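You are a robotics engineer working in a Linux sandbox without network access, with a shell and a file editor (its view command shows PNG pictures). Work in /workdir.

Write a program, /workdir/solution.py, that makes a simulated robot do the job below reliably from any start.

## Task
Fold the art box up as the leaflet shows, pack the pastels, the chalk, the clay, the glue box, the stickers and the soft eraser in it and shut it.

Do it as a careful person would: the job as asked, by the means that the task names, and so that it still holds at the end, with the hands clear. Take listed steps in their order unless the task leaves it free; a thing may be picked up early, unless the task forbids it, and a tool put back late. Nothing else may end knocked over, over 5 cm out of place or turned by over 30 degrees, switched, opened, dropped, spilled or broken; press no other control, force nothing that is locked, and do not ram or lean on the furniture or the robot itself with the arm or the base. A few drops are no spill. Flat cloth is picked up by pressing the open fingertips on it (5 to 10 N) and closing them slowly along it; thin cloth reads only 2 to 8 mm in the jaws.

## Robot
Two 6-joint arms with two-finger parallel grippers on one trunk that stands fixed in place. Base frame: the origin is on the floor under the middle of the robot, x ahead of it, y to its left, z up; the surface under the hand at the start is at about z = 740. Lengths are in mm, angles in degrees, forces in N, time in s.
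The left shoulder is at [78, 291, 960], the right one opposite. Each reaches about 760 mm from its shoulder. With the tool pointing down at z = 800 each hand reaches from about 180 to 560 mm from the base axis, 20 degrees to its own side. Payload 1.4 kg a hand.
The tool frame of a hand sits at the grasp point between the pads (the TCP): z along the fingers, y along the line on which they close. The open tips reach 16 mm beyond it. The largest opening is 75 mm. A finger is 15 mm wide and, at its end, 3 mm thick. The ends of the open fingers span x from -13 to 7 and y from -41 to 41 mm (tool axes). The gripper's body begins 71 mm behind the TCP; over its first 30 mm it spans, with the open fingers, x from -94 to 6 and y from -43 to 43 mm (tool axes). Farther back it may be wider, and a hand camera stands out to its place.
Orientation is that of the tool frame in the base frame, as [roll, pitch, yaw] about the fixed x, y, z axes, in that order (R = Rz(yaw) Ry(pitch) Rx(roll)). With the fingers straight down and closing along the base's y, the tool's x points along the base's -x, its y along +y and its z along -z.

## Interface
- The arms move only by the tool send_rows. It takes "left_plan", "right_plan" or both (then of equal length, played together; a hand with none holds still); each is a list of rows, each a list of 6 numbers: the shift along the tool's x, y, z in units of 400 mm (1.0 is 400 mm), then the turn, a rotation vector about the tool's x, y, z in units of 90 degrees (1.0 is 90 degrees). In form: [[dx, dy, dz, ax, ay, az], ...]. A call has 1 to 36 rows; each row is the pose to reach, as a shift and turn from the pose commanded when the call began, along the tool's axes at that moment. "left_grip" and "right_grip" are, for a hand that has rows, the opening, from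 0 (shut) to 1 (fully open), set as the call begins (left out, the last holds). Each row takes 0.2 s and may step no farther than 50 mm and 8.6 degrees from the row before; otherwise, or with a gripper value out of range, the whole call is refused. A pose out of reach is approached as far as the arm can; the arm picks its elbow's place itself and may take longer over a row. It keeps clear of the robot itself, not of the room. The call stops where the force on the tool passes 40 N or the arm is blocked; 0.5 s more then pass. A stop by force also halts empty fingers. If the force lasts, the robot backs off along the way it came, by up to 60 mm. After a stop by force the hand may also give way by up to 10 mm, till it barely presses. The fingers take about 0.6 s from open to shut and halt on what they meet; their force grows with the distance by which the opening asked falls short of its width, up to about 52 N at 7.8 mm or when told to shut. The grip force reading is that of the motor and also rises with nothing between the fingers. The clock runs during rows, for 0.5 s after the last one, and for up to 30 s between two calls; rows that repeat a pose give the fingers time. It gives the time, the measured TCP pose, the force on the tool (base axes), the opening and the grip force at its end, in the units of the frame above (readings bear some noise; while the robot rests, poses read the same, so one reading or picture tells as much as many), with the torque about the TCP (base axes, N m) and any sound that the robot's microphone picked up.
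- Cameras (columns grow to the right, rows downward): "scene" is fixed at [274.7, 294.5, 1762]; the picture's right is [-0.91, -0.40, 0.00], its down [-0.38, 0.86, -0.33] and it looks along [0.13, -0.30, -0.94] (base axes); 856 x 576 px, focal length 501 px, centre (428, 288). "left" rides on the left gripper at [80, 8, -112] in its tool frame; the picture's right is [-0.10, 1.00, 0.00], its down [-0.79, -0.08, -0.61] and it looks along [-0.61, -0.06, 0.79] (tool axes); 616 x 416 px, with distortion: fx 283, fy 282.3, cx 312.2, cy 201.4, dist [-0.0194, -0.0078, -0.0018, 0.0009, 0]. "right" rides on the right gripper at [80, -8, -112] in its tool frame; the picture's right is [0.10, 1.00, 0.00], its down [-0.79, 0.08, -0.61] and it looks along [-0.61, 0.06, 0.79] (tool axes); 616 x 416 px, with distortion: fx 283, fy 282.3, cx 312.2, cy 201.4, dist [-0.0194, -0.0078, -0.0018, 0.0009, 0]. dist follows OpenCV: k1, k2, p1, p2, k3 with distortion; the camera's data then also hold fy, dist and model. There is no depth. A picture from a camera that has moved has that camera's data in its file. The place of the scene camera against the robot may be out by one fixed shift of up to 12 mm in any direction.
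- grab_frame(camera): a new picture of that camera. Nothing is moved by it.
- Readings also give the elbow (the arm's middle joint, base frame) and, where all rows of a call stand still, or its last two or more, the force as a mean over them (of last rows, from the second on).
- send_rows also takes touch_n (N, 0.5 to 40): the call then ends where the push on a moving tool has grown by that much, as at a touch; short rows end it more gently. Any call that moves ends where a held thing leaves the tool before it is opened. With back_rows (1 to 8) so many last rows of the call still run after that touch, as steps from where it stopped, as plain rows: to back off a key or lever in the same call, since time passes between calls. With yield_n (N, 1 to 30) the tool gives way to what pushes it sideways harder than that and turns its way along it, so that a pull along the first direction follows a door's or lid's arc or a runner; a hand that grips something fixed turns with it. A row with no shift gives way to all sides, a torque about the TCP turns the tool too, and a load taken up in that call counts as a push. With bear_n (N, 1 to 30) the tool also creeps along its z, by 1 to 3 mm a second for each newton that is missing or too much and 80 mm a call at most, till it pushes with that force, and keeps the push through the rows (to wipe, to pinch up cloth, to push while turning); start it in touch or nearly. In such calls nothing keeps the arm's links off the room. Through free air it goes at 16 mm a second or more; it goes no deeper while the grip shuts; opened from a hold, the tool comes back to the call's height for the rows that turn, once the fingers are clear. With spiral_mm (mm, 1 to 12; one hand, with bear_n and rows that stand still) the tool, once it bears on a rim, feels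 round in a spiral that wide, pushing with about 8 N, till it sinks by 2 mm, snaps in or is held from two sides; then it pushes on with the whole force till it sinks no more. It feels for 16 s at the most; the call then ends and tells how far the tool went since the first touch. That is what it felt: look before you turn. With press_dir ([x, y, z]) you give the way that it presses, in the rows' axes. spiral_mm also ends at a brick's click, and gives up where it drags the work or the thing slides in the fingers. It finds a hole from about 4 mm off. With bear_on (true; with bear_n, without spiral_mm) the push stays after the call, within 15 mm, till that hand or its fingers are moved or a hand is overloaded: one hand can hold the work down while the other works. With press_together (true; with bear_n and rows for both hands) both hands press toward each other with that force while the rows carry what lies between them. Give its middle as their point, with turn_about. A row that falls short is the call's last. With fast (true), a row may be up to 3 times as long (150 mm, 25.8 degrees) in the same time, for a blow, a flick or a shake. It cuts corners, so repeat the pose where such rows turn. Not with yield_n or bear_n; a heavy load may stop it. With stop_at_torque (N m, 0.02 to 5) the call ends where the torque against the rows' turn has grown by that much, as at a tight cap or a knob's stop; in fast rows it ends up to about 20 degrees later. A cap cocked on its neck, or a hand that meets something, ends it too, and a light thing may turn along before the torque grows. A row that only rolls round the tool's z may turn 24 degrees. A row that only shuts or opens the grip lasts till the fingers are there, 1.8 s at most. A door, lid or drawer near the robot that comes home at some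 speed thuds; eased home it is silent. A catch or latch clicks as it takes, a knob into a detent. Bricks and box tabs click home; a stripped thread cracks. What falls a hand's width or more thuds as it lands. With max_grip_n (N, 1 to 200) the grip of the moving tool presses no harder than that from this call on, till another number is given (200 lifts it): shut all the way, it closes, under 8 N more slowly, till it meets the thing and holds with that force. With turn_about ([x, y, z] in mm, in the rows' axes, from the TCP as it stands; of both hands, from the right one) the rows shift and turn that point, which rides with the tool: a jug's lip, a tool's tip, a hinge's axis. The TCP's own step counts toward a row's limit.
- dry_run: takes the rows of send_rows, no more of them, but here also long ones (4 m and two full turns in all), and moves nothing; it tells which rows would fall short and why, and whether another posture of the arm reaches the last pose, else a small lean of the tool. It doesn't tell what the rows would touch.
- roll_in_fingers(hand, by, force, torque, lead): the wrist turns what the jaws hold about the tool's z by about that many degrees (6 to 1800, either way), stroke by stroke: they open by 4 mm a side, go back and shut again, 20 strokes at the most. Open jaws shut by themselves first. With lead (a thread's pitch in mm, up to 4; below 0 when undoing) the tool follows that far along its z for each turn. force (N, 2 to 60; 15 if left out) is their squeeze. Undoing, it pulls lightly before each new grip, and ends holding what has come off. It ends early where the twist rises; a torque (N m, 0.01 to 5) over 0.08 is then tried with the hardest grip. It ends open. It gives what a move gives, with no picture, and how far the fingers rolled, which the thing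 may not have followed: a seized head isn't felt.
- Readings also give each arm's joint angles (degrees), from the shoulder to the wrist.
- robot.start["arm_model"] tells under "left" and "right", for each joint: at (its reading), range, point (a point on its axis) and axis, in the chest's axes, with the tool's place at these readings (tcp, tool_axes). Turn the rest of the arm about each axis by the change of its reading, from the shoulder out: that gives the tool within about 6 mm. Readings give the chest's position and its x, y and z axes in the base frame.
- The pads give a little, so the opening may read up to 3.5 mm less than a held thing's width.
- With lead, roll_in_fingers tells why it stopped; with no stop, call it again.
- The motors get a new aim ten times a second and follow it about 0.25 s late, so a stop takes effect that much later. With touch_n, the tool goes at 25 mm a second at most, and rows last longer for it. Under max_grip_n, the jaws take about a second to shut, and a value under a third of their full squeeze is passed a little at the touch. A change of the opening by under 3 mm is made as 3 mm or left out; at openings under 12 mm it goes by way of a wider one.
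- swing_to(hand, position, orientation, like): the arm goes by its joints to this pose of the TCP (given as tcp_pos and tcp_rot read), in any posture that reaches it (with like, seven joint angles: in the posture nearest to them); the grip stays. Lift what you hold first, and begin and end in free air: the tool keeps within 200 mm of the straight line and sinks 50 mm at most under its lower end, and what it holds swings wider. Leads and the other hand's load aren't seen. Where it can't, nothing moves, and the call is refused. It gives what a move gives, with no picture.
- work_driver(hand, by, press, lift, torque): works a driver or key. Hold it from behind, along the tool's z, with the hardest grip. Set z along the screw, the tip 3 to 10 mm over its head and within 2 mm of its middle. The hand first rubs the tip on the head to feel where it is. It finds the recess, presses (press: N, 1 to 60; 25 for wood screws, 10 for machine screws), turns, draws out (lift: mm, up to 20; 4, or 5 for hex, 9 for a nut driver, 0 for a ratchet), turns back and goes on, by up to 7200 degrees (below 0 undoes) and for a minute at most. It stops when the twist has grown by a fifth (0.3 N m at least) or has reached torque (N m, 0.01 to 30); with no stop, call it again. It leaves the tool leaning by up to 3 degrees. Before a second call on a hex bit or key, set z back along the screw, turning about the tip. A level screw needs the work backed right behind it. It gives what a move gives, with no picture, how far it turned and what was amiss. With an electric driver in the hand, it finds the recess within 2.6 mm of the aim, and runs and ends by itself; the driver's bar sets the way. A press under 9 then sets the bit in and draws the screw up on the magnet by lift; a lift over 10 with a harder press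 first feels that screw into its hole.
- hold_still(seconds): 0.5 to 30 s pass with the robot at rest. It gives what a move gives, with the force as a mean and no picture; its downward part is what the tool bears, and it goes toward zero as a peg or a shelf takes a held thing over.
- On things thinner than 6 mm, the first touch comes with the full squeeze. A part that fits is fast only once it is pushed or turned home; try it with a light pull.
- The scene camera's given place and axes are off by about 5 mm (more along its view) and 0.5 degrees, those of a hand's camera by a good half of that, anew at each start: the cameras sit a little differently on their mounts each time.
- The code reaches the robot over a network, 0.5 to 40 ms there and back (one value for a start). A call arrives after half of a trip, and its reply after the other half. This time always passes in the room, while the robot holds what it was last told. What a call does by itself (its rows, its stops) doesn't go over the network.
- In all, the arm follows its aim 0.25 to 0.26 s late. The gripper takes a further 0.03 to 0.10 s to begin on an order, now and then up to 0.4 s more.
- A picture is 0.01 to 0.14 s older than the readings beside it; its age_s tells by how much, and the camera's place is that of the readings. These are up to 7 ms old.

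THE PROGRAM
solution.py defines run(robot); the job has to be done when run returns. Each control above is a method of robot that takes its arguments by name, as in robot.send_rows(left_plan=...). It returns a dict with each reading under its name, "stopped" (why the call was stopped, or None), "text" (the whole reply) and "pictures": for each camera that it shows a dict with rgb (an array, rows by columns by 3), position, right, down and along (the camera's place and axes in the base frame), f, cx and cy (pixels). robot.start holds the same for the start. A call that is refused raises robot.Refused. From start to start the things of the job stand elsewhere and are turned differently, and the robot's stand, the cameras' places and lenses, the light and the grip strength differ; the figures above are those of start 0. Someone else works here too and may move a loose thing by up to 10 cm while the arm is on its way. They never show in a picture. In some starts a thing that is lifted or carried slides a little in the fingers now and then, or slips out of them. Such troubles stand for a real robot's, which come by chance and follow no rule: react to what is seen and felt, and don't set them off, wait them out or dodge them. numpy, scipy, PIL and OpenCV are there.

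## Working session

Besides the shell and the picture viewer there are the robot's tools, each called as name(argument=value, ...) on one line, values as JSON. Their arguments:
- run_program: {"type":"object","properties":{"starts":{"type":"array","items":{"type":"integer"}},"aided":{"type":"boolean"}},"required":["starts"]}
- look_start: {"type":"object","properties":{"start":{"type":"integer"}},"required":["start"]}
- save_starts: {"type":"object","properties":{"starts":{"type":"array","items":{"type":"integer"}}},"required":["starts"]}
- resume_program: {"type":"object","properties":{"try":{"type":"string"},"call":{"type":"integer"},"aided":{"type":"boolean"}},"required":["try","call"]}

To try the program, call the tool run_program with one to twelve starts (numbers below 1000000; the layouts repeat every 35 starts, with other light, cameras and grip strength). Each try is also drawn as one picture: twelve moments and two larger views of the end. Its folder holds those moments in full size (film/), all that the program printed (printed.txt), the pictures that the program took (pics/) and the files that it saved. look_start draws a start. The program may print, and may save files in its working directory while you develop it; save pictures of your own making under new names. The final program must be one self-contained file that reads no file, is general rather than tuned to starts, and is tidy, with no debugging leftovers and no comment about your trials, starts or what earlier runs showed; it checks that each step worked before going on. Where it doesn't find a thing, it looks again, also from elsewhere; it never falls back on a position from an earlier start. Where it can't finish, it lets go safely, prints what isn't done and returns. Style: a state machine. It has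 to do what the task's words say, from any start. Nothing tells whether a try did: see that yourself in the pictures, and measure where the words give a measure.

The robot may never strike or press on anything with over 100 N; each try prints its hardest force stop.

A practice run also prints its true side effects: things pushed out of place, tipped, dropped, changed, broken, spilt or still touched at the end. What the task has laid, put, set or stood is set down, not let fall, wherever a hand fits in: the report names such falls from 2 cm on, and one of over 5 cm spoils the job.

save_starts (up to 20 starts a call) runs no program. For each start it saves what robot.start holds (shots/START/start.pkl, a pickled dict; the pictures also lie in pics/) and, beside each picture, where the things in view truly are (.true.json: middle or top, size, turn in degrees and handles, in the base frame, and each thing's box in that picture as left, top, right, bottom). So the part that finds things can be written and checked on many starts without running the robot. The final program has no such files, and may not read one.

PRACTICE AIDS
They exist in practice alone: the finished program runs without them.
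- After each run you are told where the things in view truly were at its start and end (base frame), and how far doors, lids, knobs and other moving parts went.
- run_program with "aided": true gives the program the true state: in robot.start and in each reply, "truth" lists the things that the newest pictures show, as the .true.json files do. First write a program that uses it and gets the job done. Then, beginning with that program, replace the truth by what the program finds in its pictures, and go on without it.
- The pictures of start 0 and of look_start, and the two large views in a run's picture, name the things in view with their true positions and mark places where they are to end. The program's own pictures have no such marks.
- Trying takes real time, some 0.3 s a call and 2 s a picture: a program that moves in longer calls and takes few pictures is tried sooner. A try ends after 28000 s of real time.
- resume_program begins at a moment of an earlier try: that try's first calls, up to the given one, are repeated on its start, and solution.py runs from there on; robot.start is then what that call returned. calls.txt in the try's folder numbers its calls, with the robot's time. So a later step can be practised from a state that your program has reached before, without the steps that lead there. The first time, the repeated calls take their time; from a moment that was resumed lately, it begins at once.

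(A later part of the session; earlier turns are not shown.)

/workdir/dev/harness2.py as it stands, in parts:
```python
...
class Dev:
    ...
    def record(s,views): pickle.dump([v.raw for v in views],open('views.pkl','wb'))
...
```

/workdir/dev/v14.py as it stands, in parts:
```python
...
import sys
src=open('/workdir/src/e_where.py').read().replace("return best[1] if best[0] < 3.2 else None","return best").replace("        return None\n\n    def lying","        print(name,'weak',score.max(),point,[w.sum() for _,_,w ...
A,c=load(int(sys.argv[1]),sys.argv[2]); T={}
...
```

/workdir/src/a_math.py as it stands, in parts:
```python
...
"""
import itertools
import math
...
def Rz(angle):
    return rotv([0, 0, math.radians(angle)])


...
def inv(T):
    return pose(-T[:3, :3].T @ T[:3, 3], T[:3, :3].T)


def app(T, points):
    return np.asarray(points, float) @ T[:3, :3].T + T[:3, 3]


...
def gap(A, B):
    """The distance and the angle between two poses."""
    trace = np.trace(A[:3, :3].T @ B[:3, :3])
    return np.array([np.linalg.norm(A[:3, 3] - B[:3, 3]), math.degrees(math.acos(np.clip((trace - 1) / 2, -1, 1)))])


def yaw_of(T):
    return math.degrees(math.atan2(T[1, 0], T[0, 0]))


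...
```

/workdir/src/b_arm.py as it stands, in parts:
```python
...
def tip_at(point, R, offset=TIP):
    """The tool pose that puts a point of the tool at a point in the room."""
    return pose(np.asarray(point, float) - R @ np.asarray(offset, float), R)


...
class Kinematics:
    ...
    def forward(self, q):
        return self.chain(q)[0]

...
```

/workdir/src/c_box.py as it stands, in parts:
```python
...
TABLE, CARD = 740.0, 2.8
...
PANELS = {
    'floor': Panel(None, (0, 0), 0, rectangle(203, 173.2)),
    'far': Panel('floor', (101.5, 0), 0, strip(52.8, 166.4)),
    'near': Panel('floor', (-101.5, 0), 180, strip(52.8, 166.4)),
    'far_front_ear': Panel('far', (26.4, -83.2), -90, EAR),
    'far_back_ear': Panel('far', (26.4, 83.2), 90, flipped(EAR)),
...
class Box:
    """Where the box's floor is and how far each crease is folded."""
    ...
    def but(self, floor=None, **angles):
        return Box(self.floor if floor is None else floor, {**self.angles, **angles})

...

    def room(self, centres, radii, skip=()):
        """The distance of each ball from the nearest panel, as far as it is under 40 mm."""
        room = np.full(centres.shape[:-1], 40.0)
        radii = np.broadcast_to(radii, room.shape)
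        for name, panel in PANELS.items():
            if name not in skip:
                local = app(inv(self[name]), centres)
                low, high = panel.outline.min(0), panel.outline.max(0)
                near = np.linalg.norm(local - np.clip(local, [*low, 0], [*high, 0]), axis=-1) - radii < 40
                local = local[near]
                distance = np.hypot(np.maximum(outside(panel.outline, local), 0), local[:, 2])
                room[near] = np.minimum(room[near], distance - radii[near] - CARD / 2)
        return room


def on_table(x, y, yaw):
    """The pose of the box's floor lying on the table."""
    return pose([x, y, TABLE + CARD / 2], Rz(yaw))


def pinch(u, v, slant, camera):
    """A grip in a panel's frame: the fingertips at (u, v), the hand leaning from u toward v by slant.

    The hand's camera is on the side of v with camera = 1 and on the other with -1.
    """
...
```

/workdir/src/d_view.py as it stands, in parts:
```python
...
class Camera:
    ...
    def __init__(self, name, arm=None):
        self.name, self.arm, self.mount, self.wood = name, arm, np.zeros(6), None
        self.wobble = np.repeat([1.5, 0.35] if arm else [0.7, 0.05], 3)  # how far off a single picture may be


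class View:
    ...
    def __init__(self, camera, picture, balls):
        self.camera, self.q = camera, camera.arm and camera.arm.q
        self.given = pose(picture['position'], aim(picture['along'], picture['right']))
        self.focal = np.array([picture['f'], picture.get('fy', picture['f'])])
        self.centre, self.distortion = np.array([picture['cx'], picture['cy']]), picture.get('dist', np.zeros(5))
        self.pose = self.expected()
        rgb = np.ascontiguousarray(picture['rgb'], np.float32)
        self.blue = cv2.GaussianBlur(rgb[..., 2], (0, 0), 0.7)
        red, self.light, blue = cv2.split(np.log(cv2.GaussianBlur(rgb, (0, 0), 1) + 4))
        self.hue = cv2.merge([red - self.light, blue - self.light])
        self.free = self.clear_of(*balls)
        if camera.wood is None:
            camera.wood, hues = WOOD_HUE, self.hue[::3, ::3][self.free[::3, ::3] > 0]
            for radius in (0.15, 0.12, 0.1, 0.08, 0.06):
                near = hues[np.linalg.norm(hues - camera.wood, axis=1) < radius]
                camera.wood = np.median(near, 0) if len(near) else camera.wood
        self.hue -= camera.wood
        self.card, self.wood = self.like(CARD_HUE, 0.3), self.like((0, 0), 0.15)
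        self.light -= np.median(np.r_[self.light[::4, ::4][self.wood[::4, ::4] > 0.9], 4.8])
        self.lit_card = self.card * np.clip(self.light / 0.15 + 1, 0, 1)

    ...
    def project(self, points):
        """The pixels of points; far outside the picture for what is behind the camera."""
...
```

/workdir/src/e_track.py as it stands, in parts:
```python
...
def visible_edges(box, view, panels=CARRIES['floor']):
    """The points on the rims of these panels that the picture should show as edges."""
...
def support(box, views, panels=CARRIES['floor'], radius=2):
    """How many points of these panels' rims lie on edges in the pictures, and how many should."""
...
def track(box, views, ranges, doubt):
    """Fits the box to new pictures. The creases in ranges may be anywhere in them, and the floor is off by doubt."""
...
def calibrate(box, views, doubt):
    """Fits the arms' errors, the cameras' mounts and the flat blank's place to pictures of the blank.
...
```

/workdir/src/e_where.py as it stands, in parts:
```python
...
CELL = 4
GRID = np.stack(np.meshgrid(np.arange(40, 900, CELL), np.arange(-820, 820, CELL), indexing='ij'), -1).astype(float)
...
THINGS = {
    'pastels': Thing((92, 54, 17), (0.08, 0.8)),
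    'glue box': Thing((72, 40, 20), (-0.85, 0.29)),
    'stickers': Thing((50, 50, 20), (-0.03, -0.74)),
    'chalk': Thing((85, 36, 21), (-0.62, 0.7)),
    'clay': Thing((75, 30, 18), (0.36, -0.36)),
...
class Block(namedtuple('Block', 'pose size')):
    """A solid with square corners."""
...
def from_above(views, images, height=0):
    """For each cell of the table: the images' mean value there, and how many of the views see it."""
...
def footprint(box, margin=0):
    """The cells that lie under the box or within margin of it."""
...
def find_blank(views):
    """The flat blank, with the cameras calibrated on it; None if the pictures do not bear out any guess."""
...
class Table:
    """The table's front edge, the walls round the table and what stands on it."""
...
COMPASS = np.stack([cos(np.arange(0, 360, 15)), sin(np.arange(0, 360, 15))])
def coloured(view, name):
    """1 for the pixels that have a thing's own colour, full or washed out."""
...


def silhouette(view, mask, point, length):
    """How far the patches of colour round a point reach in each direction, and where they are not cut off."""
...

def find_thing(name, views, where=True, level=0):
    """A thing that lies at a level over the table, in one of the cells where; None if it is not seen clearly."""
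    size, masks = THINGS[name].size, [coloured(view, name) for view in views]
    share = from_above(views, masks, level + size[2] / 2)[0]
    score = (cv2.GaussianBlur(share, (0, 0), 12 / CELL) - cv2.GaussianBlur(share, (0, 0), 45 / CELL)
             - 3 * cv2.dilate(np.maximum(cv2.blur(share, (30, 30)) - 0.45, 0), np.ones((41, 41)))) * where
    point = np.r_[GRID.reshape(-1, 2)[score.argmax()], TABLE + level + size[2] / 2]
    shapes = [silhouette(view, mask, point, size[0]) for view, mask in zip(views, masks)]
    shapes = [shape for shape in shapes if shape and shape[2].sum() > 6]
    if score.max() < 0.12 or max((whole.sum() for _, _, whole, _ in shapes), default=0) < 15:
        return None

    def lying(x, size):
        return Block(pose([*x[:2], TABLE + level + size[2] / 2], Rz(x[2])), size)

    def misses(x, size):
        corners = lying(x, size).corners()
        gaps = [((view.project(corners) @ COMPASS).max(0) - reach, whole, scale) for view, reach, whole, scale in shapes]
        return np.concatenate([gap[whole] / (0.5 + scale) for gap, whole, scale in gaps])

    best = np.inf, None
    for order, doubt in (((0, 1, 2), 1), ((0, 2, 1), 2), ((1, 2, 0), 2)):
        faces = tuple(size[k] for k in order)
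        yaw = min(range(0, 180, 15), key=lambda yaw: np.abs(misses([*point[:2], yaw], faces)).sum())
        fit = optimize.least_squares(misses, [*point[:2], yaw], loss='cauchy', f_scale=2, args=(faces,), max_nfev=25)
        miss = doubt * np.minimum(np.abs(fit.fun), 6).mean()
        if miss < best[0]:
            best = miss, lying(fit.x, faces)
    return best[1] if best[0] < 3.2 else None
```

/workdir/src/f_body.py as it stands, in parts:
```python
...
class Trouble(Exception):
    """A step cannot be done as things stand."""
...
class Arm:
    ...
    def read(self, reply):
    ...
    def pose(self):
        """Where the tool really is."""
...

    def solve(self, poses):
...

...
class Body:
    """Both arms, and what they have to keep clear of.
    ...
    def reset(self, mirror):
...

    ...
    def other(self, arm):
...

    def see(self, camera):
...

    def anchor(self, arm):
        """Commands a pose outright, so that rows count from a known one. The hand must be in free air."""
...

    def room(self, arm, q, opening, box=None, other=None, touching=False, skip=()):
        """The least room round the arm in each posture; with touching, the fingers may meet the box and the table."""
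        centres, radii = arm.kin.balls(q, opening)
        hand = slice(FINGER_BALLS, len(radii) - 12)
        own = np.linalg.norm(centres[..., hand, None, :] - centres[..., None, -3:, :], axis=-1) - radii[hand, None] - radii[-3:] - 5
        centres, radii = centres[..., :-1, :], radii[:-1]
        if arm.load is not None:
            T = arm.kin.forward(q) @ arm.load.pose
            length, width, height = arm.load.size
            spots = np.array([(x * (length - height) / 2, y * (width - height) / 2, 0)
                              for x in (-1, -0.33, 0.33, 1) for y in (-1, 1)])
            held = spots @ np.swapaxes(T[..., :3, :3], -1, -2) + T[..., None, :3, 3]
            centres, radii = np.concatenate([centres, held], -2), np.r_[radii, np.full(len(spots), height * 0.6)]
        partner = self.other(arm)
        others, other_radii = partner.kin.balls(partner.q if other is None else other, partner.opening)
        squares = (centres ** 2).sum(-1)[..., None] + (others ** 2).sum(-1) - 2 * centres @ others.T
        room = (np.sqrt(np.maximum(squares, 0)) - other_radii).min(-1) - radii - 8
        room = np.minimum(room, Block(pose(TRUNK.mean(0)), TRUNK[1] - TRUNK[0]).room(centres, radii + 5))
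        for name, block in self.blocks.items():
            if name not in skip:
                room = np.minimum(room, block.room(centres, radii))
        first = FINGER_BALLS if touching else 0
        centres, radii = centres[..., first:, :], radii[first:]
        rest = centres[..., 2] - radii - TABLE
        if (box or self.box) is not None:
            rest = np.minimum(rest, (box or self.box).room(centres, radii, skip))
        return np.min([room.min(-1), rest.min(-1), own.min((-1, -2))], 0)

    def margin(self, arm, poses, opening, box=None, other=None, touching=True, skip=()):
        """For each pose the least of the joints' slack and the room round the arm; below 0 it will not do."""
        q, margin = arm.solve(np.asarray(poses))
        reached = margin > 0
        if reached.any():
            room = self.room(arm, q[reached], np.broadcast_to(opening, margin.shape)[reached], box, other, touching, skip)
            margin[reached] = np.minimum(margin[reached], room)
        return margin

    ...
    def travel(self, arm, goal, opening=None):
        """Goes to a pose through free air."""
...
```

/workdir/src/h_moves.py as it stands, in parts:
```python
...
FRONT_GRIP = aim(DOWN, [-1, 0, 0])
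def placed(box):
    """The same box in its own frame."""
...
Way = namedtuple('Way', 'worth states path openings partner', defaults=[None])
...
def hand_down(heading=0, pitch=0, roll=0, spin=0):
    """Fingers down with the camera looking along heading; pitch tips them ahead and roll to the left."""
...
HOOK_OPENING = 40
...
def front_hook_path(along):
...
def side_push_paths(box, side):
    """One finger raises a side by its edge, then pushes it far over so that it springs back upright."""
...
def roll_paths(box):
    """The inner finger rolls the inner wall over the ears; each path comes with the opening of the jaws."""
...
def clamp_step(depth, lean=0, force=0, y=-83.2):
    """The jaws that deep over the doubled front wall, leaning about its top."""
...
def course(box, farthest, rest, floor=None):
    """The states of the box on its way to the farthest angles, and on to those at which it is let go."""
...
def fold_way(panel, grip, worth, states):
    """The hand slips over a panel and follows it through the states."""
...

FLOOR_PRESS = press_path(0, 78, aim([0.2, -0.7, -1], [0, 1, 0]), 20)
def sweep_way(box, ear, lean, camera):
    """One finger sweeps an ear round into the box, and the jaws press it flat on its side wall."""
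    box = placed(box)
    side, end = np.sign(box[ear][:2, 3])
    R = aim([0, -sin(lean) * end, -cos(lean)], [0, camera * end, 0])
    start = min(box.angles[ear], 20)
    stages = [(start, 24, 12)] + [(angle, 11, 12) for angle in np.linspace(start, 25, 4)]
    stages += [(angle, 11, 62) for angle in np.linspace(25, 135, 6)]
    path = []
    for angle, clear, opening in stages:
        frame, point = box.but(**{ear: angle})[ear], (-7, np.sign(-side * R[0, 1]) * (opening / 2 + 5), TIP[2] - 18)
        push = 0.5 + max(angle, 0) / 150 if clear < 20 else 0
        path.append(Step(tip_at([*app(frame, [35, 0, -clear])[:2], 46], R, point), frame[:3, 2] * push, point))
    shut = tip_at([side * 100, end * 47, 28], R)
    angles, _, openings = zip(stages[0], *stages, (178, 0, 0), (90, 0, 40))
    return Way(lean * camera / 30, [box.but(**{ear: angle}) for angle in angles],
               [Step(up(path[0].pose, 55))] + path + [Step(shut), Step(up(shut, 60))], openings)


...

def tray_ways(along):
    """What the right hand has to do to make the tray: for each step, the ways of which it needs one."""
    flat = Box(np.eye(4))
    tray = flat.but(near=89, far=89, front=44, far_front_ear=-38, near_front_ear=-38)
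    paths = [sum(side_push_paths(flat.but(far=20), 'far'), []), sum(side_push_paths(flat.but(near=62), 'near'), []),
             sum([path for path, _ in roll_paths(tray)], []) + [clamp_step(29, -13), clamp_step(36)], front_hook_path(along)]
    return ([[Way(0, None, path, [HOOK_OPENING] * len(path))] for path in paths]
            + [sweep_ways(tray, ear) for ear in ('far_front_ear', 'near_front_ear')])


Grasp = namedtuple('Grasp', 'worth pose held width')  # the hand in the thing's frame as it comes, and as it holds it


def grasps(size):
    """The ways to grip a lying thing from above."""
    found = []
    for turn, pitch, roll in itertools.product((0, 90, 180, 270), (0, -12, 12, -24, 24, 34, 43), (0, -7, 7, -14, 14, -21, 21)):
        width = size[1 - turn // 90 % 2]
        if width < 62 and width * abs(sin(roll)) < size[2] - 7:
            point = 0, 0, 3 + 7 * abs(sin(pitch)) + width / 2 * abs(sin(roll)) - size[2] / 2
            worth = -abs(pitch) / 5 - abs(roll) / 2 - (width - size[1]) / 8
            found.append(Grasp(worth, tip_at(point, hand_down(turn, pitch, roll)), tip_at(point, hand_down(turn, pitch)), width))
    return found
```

```bash
cd /workdir && python3 - <<'E'
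import re
# ---- box.room / Body.room: what the fingers may touch
s=open('src/c_box.py').read()
s=s.replace('''    def room(self, centres, radii, skip=()):
        """The distance of each ball from the nearest panel, as far as it is under 40 mm."""''','''    def room(self, centres, radii, skip=(), touching=()):
        """The distance of each ball from the nearest panel, up to 40 mm; the panels in touching leave the fingers out."""''')
s=s.replace("                local = local[near]\n","                near[..., :FINGER_BALLS] &= name not in touching\n                local = local[near]\n")
open('src/c_box.py','w').write(s)
s=open('src/f_body.py').read()
s=s.replace('''    def room(self, arm, q, opening, box=None, other=None, touching=False, skip=()):
        """The least room round the arm in each posture; with touching, the fingers may meet the box and the table."""''','''    def room(self, arm, q, opening, box=None, other=None, touching=(), skip=()):
        """The least room round the arm in each posture.

        The fingers may meet the panels in touching, and with the floor the table; what is in skip does not count at all.
        """''')
a=s.index("        first = FINGER_BALLS if touching else 0"); b=s.index("        return np.min([room.min(-1)")
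s=s[:a]+'''        if (box or self.box) is not None:
            room = np.minimum(room, (box or self.box).room(centres, radii, skip, touching))
        height = (centres[..., 2] - radii - TABLE)[..., FINGER_BALLS * ('floor' in touching):]
'''+s[b:]
s=s.replace("rest.min(-1), own","height.min(-1), own").replace("other=None, touching=True, skip=()):","other=None, touching=PANELS, skip=()):")
open('src/f_body.py','w').write(s)

s=open('src/e_where.py').read()
a=s.index("def find_thing")
s=s[:a]+'''def fit_thing(size, views, masks, point):
    """How badly a thing of this size fits the patches of colour round a point, and the thing as it fits best."""
    shapes = [silhouette(view, mask, point + [0, 0, size[2] / 2], size[0]) for view, mask in zip(views, masks)]
    shapes = [shape for shape in shapes if shape and shape[2].sum() > 6]
    best = np.inf, None
    if max((whole.sum() for _, _, whole, _ in shapes), default=0) < 15:
        return best

    def lying(x, size):
        return Block(pose([*x[:2], point[2] + size[2] / 2], Rz(x[2])), size)

    def misses(x, size):
        corners = lying(x, size).corners()
        gaps = [((view.project(corners) @ COMPASS).max(0) - reach, whole, scale) for view, reach, whole, scale in shapes]
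        return np.concatenate([gap[whole] / (0.5 + scale) for gap, whole, scale in gaps])

    for order, doubt in (((0, 1, 2), 1), ((0, 2, 1), 2), ((1, 2, 0), 2)):
        faces = tuple(size[k] for k in order)
        yaw = min(range(0, 180, 15), key=lambda yaw: np.abs(misses([*point[:2], yaw], faces)).sum())
        fit = optimize.least_squares(misses, [*point[:2], yaw], loss='cauchy', f_scale=2, args=(faces,), max_nfev=25)
        miss = doubt * np.minimum(np.abs(fit.fun), 6).mean()
        if miss < best[0]:
            best = miss, lying(fit.x, faces)
    return best


def find_thing(name, views, where=True, level=0):
    """A thing that lies at a level over the table, in one of the cells where; None if it is not seen clearly."""
    size, masks = THINGS[name].size, [coloured(view, name) for view in views]
    share = from_above(views, masks, level + size[2] / 2)[0]
    score = (cv2.GaussianBlur(share, (0, 0), 12 / CELL) - cv2.GaussianBlur(share, (0, 0), 45 / CELL)
             - 3 * cv2.dilate(np.maximum(cv2.blur(share, (30, 30)) - 0.45, 0), np.ones((41, 41)))) * where
    peaks = sorted(np.argwhere((score > 0.12) & (score == cv2.dilate(score, np.ones((21, 21))))).tolist(), key=lambda k: -score[tuple(k)])
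    fits = [fit_thing(size, views, masks, np.r_[GRID[tuple(k)], TABLE + level]) for k in peaks[:4]]
    miss, block = min(fits, key=lambda fit: fit[0], default=(np.inf, None))
    return block if miss < 3.2 else None
'''
open('src/e_where.py','w').write(s)

s=open('src/h_moves.py').read()
s=s.replace("(0, -12, 12, -24, 24, 34, 43), (0, -7, 7, -14, 14, -21, 21)","(0, -12, 12, -24, 24, -34, 34, -43, 43), (0, -7, 7, -14, 14)")
s=s.replace("FLOOR_PRESS =",'''def ear_ways(box, ear, ends=(158, 152, 100, 85, 70)):
    """The ways to twist an ear in: all at once, or only part of the way."""
    box, upward = placed(box), np.sign(box[ear][2, 1])
    now = box.angles[ear]
    return [fold_way(ear, pinch(43, 7 * upward, slant * upward, camera), (end - 158) / 2 - lead / 4,
                     course(box.but(**{ear: now + lead}), {ear: end}, {ear: end / 2 + 6}))
            for slant in (78, 90, 105) for camera in (1, -1) for lead in (0, 10) for end in ends if end > now + 45]


FLOOR_PRESS =''')
a=s.index("def tray_ways"); b=s.index("Grasp = namedtuple")
s=s[:a]+'''def tray_ways(along):
    """What the right hand has to do to make the tray, while the left holds it: for each step, the ways of which it needs one."""
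    flat = Box(np.eye(4))
    tray = flat.but(near=89, far=89, front=44)
    paths = [sum(side_push_paths(flat.but(far=20), 'far'), []), sum(side_push_paths(flat.but(near=62), 'near'), []),
             sum([path for path, _ in roll_paths(tray)], []) + [clamp_step(29, -13), clamp_step(36)], front_hook_path(along)]
    choices = [[Way(0, [flat] * len(path), path, [HOOK_OPENING] * len(path))] for path in paths]
    for ear in ('far_front_ear', 'near_front_ear'):
        choices += [ear_ways(tray.but(front=0, **{ear: now}), ear, [end]) for now, end in ((-38, 70), (45, 152))]
    return [[way._replace(partner=[FLOOR_PRESS[-1].pose] * len(way.path)) for way in ways] for ways in choices]


'''+s[b:]
s=s.replace('''    stages = [(start, 24, 12)] + [(angle, 11, 12) for angle in np.linspace(start, 25, 4)]
    stages += [(angle, 11, 62) for angle in np.linspace(25, 135, 6)]
''','''    stages = [(start, 24, 62)] + [(angle, 11, 62) for angle in np.linspace(start, 135, 9)]
''')
open('src/h_moves.py','w').write(s)
E
cat > src/i_survey.py <<'E'


# ---------------------------------------------------------------- looking round

# where the left hand stands to look round (x, y, heading, pitch); the right one stands opposite, but not as far out
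STATIONS = ((330, 230, -55, 5), (350, 300, -5, 15), (340, 310, 40, 5), (260, 470, 15, 0), (320, 310, -10, -15))
MORE_STATIONS = ((430, 330, 25, 10), (440, 200, -20, 5), (280, 320, 70, -10), (400, 330, -40, -10))


class Lookout(Body):
    """Finds the box, the things and the table, and keeps track of them."""
    table = None

    def rest(self, arm):
        """Takes an arm out of the way, to its own side."""
        self.travel(arm, pose([330, -300 * arm.kin.sign, 960], FRONT_GRIP))

    def look_round(self, stations):
        """Pictures of the whole table, from both hands and from the scene camera."""
        views = []
        for x, y, heading, pitch in stations:
            for arm in (self.left, self.right):
                out, turn = (y, heading) if arm.name == 'left' or y < 400 else (330, 0)
                station = pose([x, -out * arm.kin.sign, 965], hand_down(-turn * arm.kin.sign, pitch))
                if self.margin(arm, [station], 75)[0] > 0:
                    self.travel(arm, station, 75)
            views += [self.see(self.left.camera), self.see(self.right.camera)]
            views += [self.see(self.scene)] if abs(heading) > 5 else []
        return views

    def look_at_blank(self, arm, count=5):
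        """Pictures of the blank's corners from postures that differ as much as they can."""
        random = np.random.default_rng(0)
        corners = [app(self.box.floor, [x, y, 0]) for x in (-110, 110) for y in (-120, 120)]
        poses = np.array([tip_at(corners[k % 4], hand_down(*random.uniform([-100, -30, -30], [100, 30, 30])),
                                 (-20, 0, random.uniform(130, 220))) for k in range(600)])
        poses = poses[self.margin(arm, poses, 75, touching=()) > 20]
        postures, chosen = arm.solve(poses)[0], []
        spacing = np.linalg.norm(postures - postures.mean(0), axis=1)
        for _ in range(min(count, len(poses))):
            chosen.append(spacing.argmax())
            spacing = np.linalg.norm(postures[:, None] - postures[chosen], axis=-1).min(1)
        views = []
        while chosen:
            chosen.sort(key=lambda k: -np.linalg.norm(postures[k] - arm.q))
            self.travel(arm, poses[chosen.pop()])
            views.append(self.see(arm.camera))
        self.rest(arm)
        return views

    def look(self, doubt=ON_TABLE, earlier=(), **ranges):
        """Brings the box up to date from all three cameras, and gives the share of its edges that were seen."""
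        if doubt is not IN_HAND:
            self.box = self.box.but(on_table(*self.box.floor[:2, 3], yaw_of(self.box.floor)))
        self.views = [self.see(camera) for camera in (self.scene, self.left.camera, self.right.camera)] + list(earlier)
        self.box = track(self.box, self.views, ranges, doubt).box
        found, count = support(self.box, self.views)
        return found / max(count, 1)

    def vantage(self, arm, ranges, shun):
        """A pose, unlike those in shun, from which the hand's camera sees these panels wherever they are in their ranges."""
        states = [self.box] + [self.box.but(**{name: ends[k] for name, ends in ranges.items()}) for k in (0, 1)]
        middle = np.mean([box.corners(name).mean(0) for box in states for name in ranges], 0)
        random = np.random.default_rng(len(shun))
        poses = np.array([tip_at(middle, hand_down(*random.uniform([-130, -25, -25], [130, 30, 25])),
                                 random.uniform([-20, -40, 90], [30, 40, 210])) for _ in range(300)])
        poses = poses[self.margin(arm, poses, 75, touching=()) > 15][:60]
        partner, view = self.other(arm), copy.copy(arm.camera.latest)
        centres, radii = partner.kin.balls(partner.q, partner.opening)

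        def worth(T):
            view.pose, shares = T @ arm.camera.seat, []
            for box in states:
                edges = visible_edges(box, view, np.isin(NAMES, list(ranges)))
                rays, balls = edges.points - view.pose[:3, 3], centres - view.pose[:3, 3]
                along = np.clip(rays @ balls.T / (rays ** 2).sum(1, keepdims=True), 0, 1)
                clear = (np.linalg.norm(along[..., None] * rays[:, None] - balls, axis=-1) > radii + 12).all(1)
                shares += [np.sqrt((clear & (edges.panel == NAMES.index(name))).sum() / (RIM_PANEL == NAMES.index(name)).sum())
                           for name in ranges]
            alike = sum(np.exp(-np.linalg.norm(view.pose[:3, 3] - other.pose[:3, 3]) / 80) for other in shun)
            return np.mean(shares) + min(shares) - alike - gap(T, arm.pose) @ [0.0005, 0.002]

        return max(poses, key=worth, default=arm.pose)

    def inspect(self, arm, doubt=ON_TABLE, **ranges):
        """Measures some creases with the help of a free hand, from one place after another till they are seen well."""
        earlier, expected = [], self.box.angles
        for _ in range(3):
            self.box = self.box.but(**expected)
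            self.travel(arm, self.vantage(arm, ranges, earlier), 75)
            self.look(doubt, earlier, **ranges)
            earlier.append(arm.camera.latest)
            evidence = [support(self.box, self.views, np.isin(NAMES, name)) for name in ranges]
            self.log('  evidence', np.round(evidence).tolist())
            if all(found > max(0.5 * count, 8) for found, count in evidence):
                return

    def find_again(self, name, views, level=0):
        """Brings a thing up to date: from these pictures if it is near where it was, else by looking all round."""
        near = np.linalg.norm(GRID - self.blocks[name].pose[:2, 3], axis=-1) < 150 if name in self.blocks else False
        block = find_thing(name, views, near, level)
        for stations in (STATIONS, MORE_STATIONS):
            if block is None:
                views = views + self.look_round(stations)
                block = find_thing(name, views)
        if block is None:
            raise Trouble(f'the {name} is not to be seen')
        self.blocks[name] = block

    def survey(self):
        for arm in (self.left, self.right):
            self.anchor(arm)
        views = self.look_round(STATIONS)
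        self.record(views)
        blank = find_blank(views)
        if blank is None:
            views += self.look_round(MORE_STATIONS)
            blank = find_blank(views)
        if blank is None:
            raise Trouble('the flat box is not to be seen')
        if blank.floor[1, 1] < 0 and self.mirror == 1:
            self.reset(-1)
            return 'survey'
        self.box, self.blocks['table'] = blank, Table(views, blank, [])
        views += self.look_at_blank(self.right) + self.look_at_blank(self.left)
        self.box = calibrate(blank, views, 2)[0]
        self.record(views)
        for stations in ((), MORE_STATIONS):
            if any(name not in self.blocks for name in THINGS):
                views += self.look_round(stations)
                found = {name: find_thing(name, views, ~footprint(self.box)) for name in THINGS}
                self.blocks.update({name: block for name, block in found.items() if block})
        self.table = self.blocks['table'] = Table(views, self.box, [self.blocks[name] for name in THINGS if name in self.blocks])
        self.record(views)
        return 'plan_work'
E
python3 - <<'E'
s=open('/workdir/src/a_math.py').read().replace("import itertools","import copy\nimport itertools"); open('/workdir/src/a_math.py','w').write(s)
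s=open('/workdir/src/d_view.py').read()
s=s.replace("        self.pose = self.expected()\n        rgb","""        self.pose = self.expected()
        if camera.arm:
            camera.seat = inv(camera.arm.kin.forward(self.q)) @ self.pose
        camera.latest = self
        rgb""")
s=s.replace("        self.wobble =","        self.seat = self.latest = None  # its pose in the tool frame, and its latest view\n        self.wobble =")
open('/workdir/src/d_view.py','w').write(s)
E
```

```text
(no output)
```

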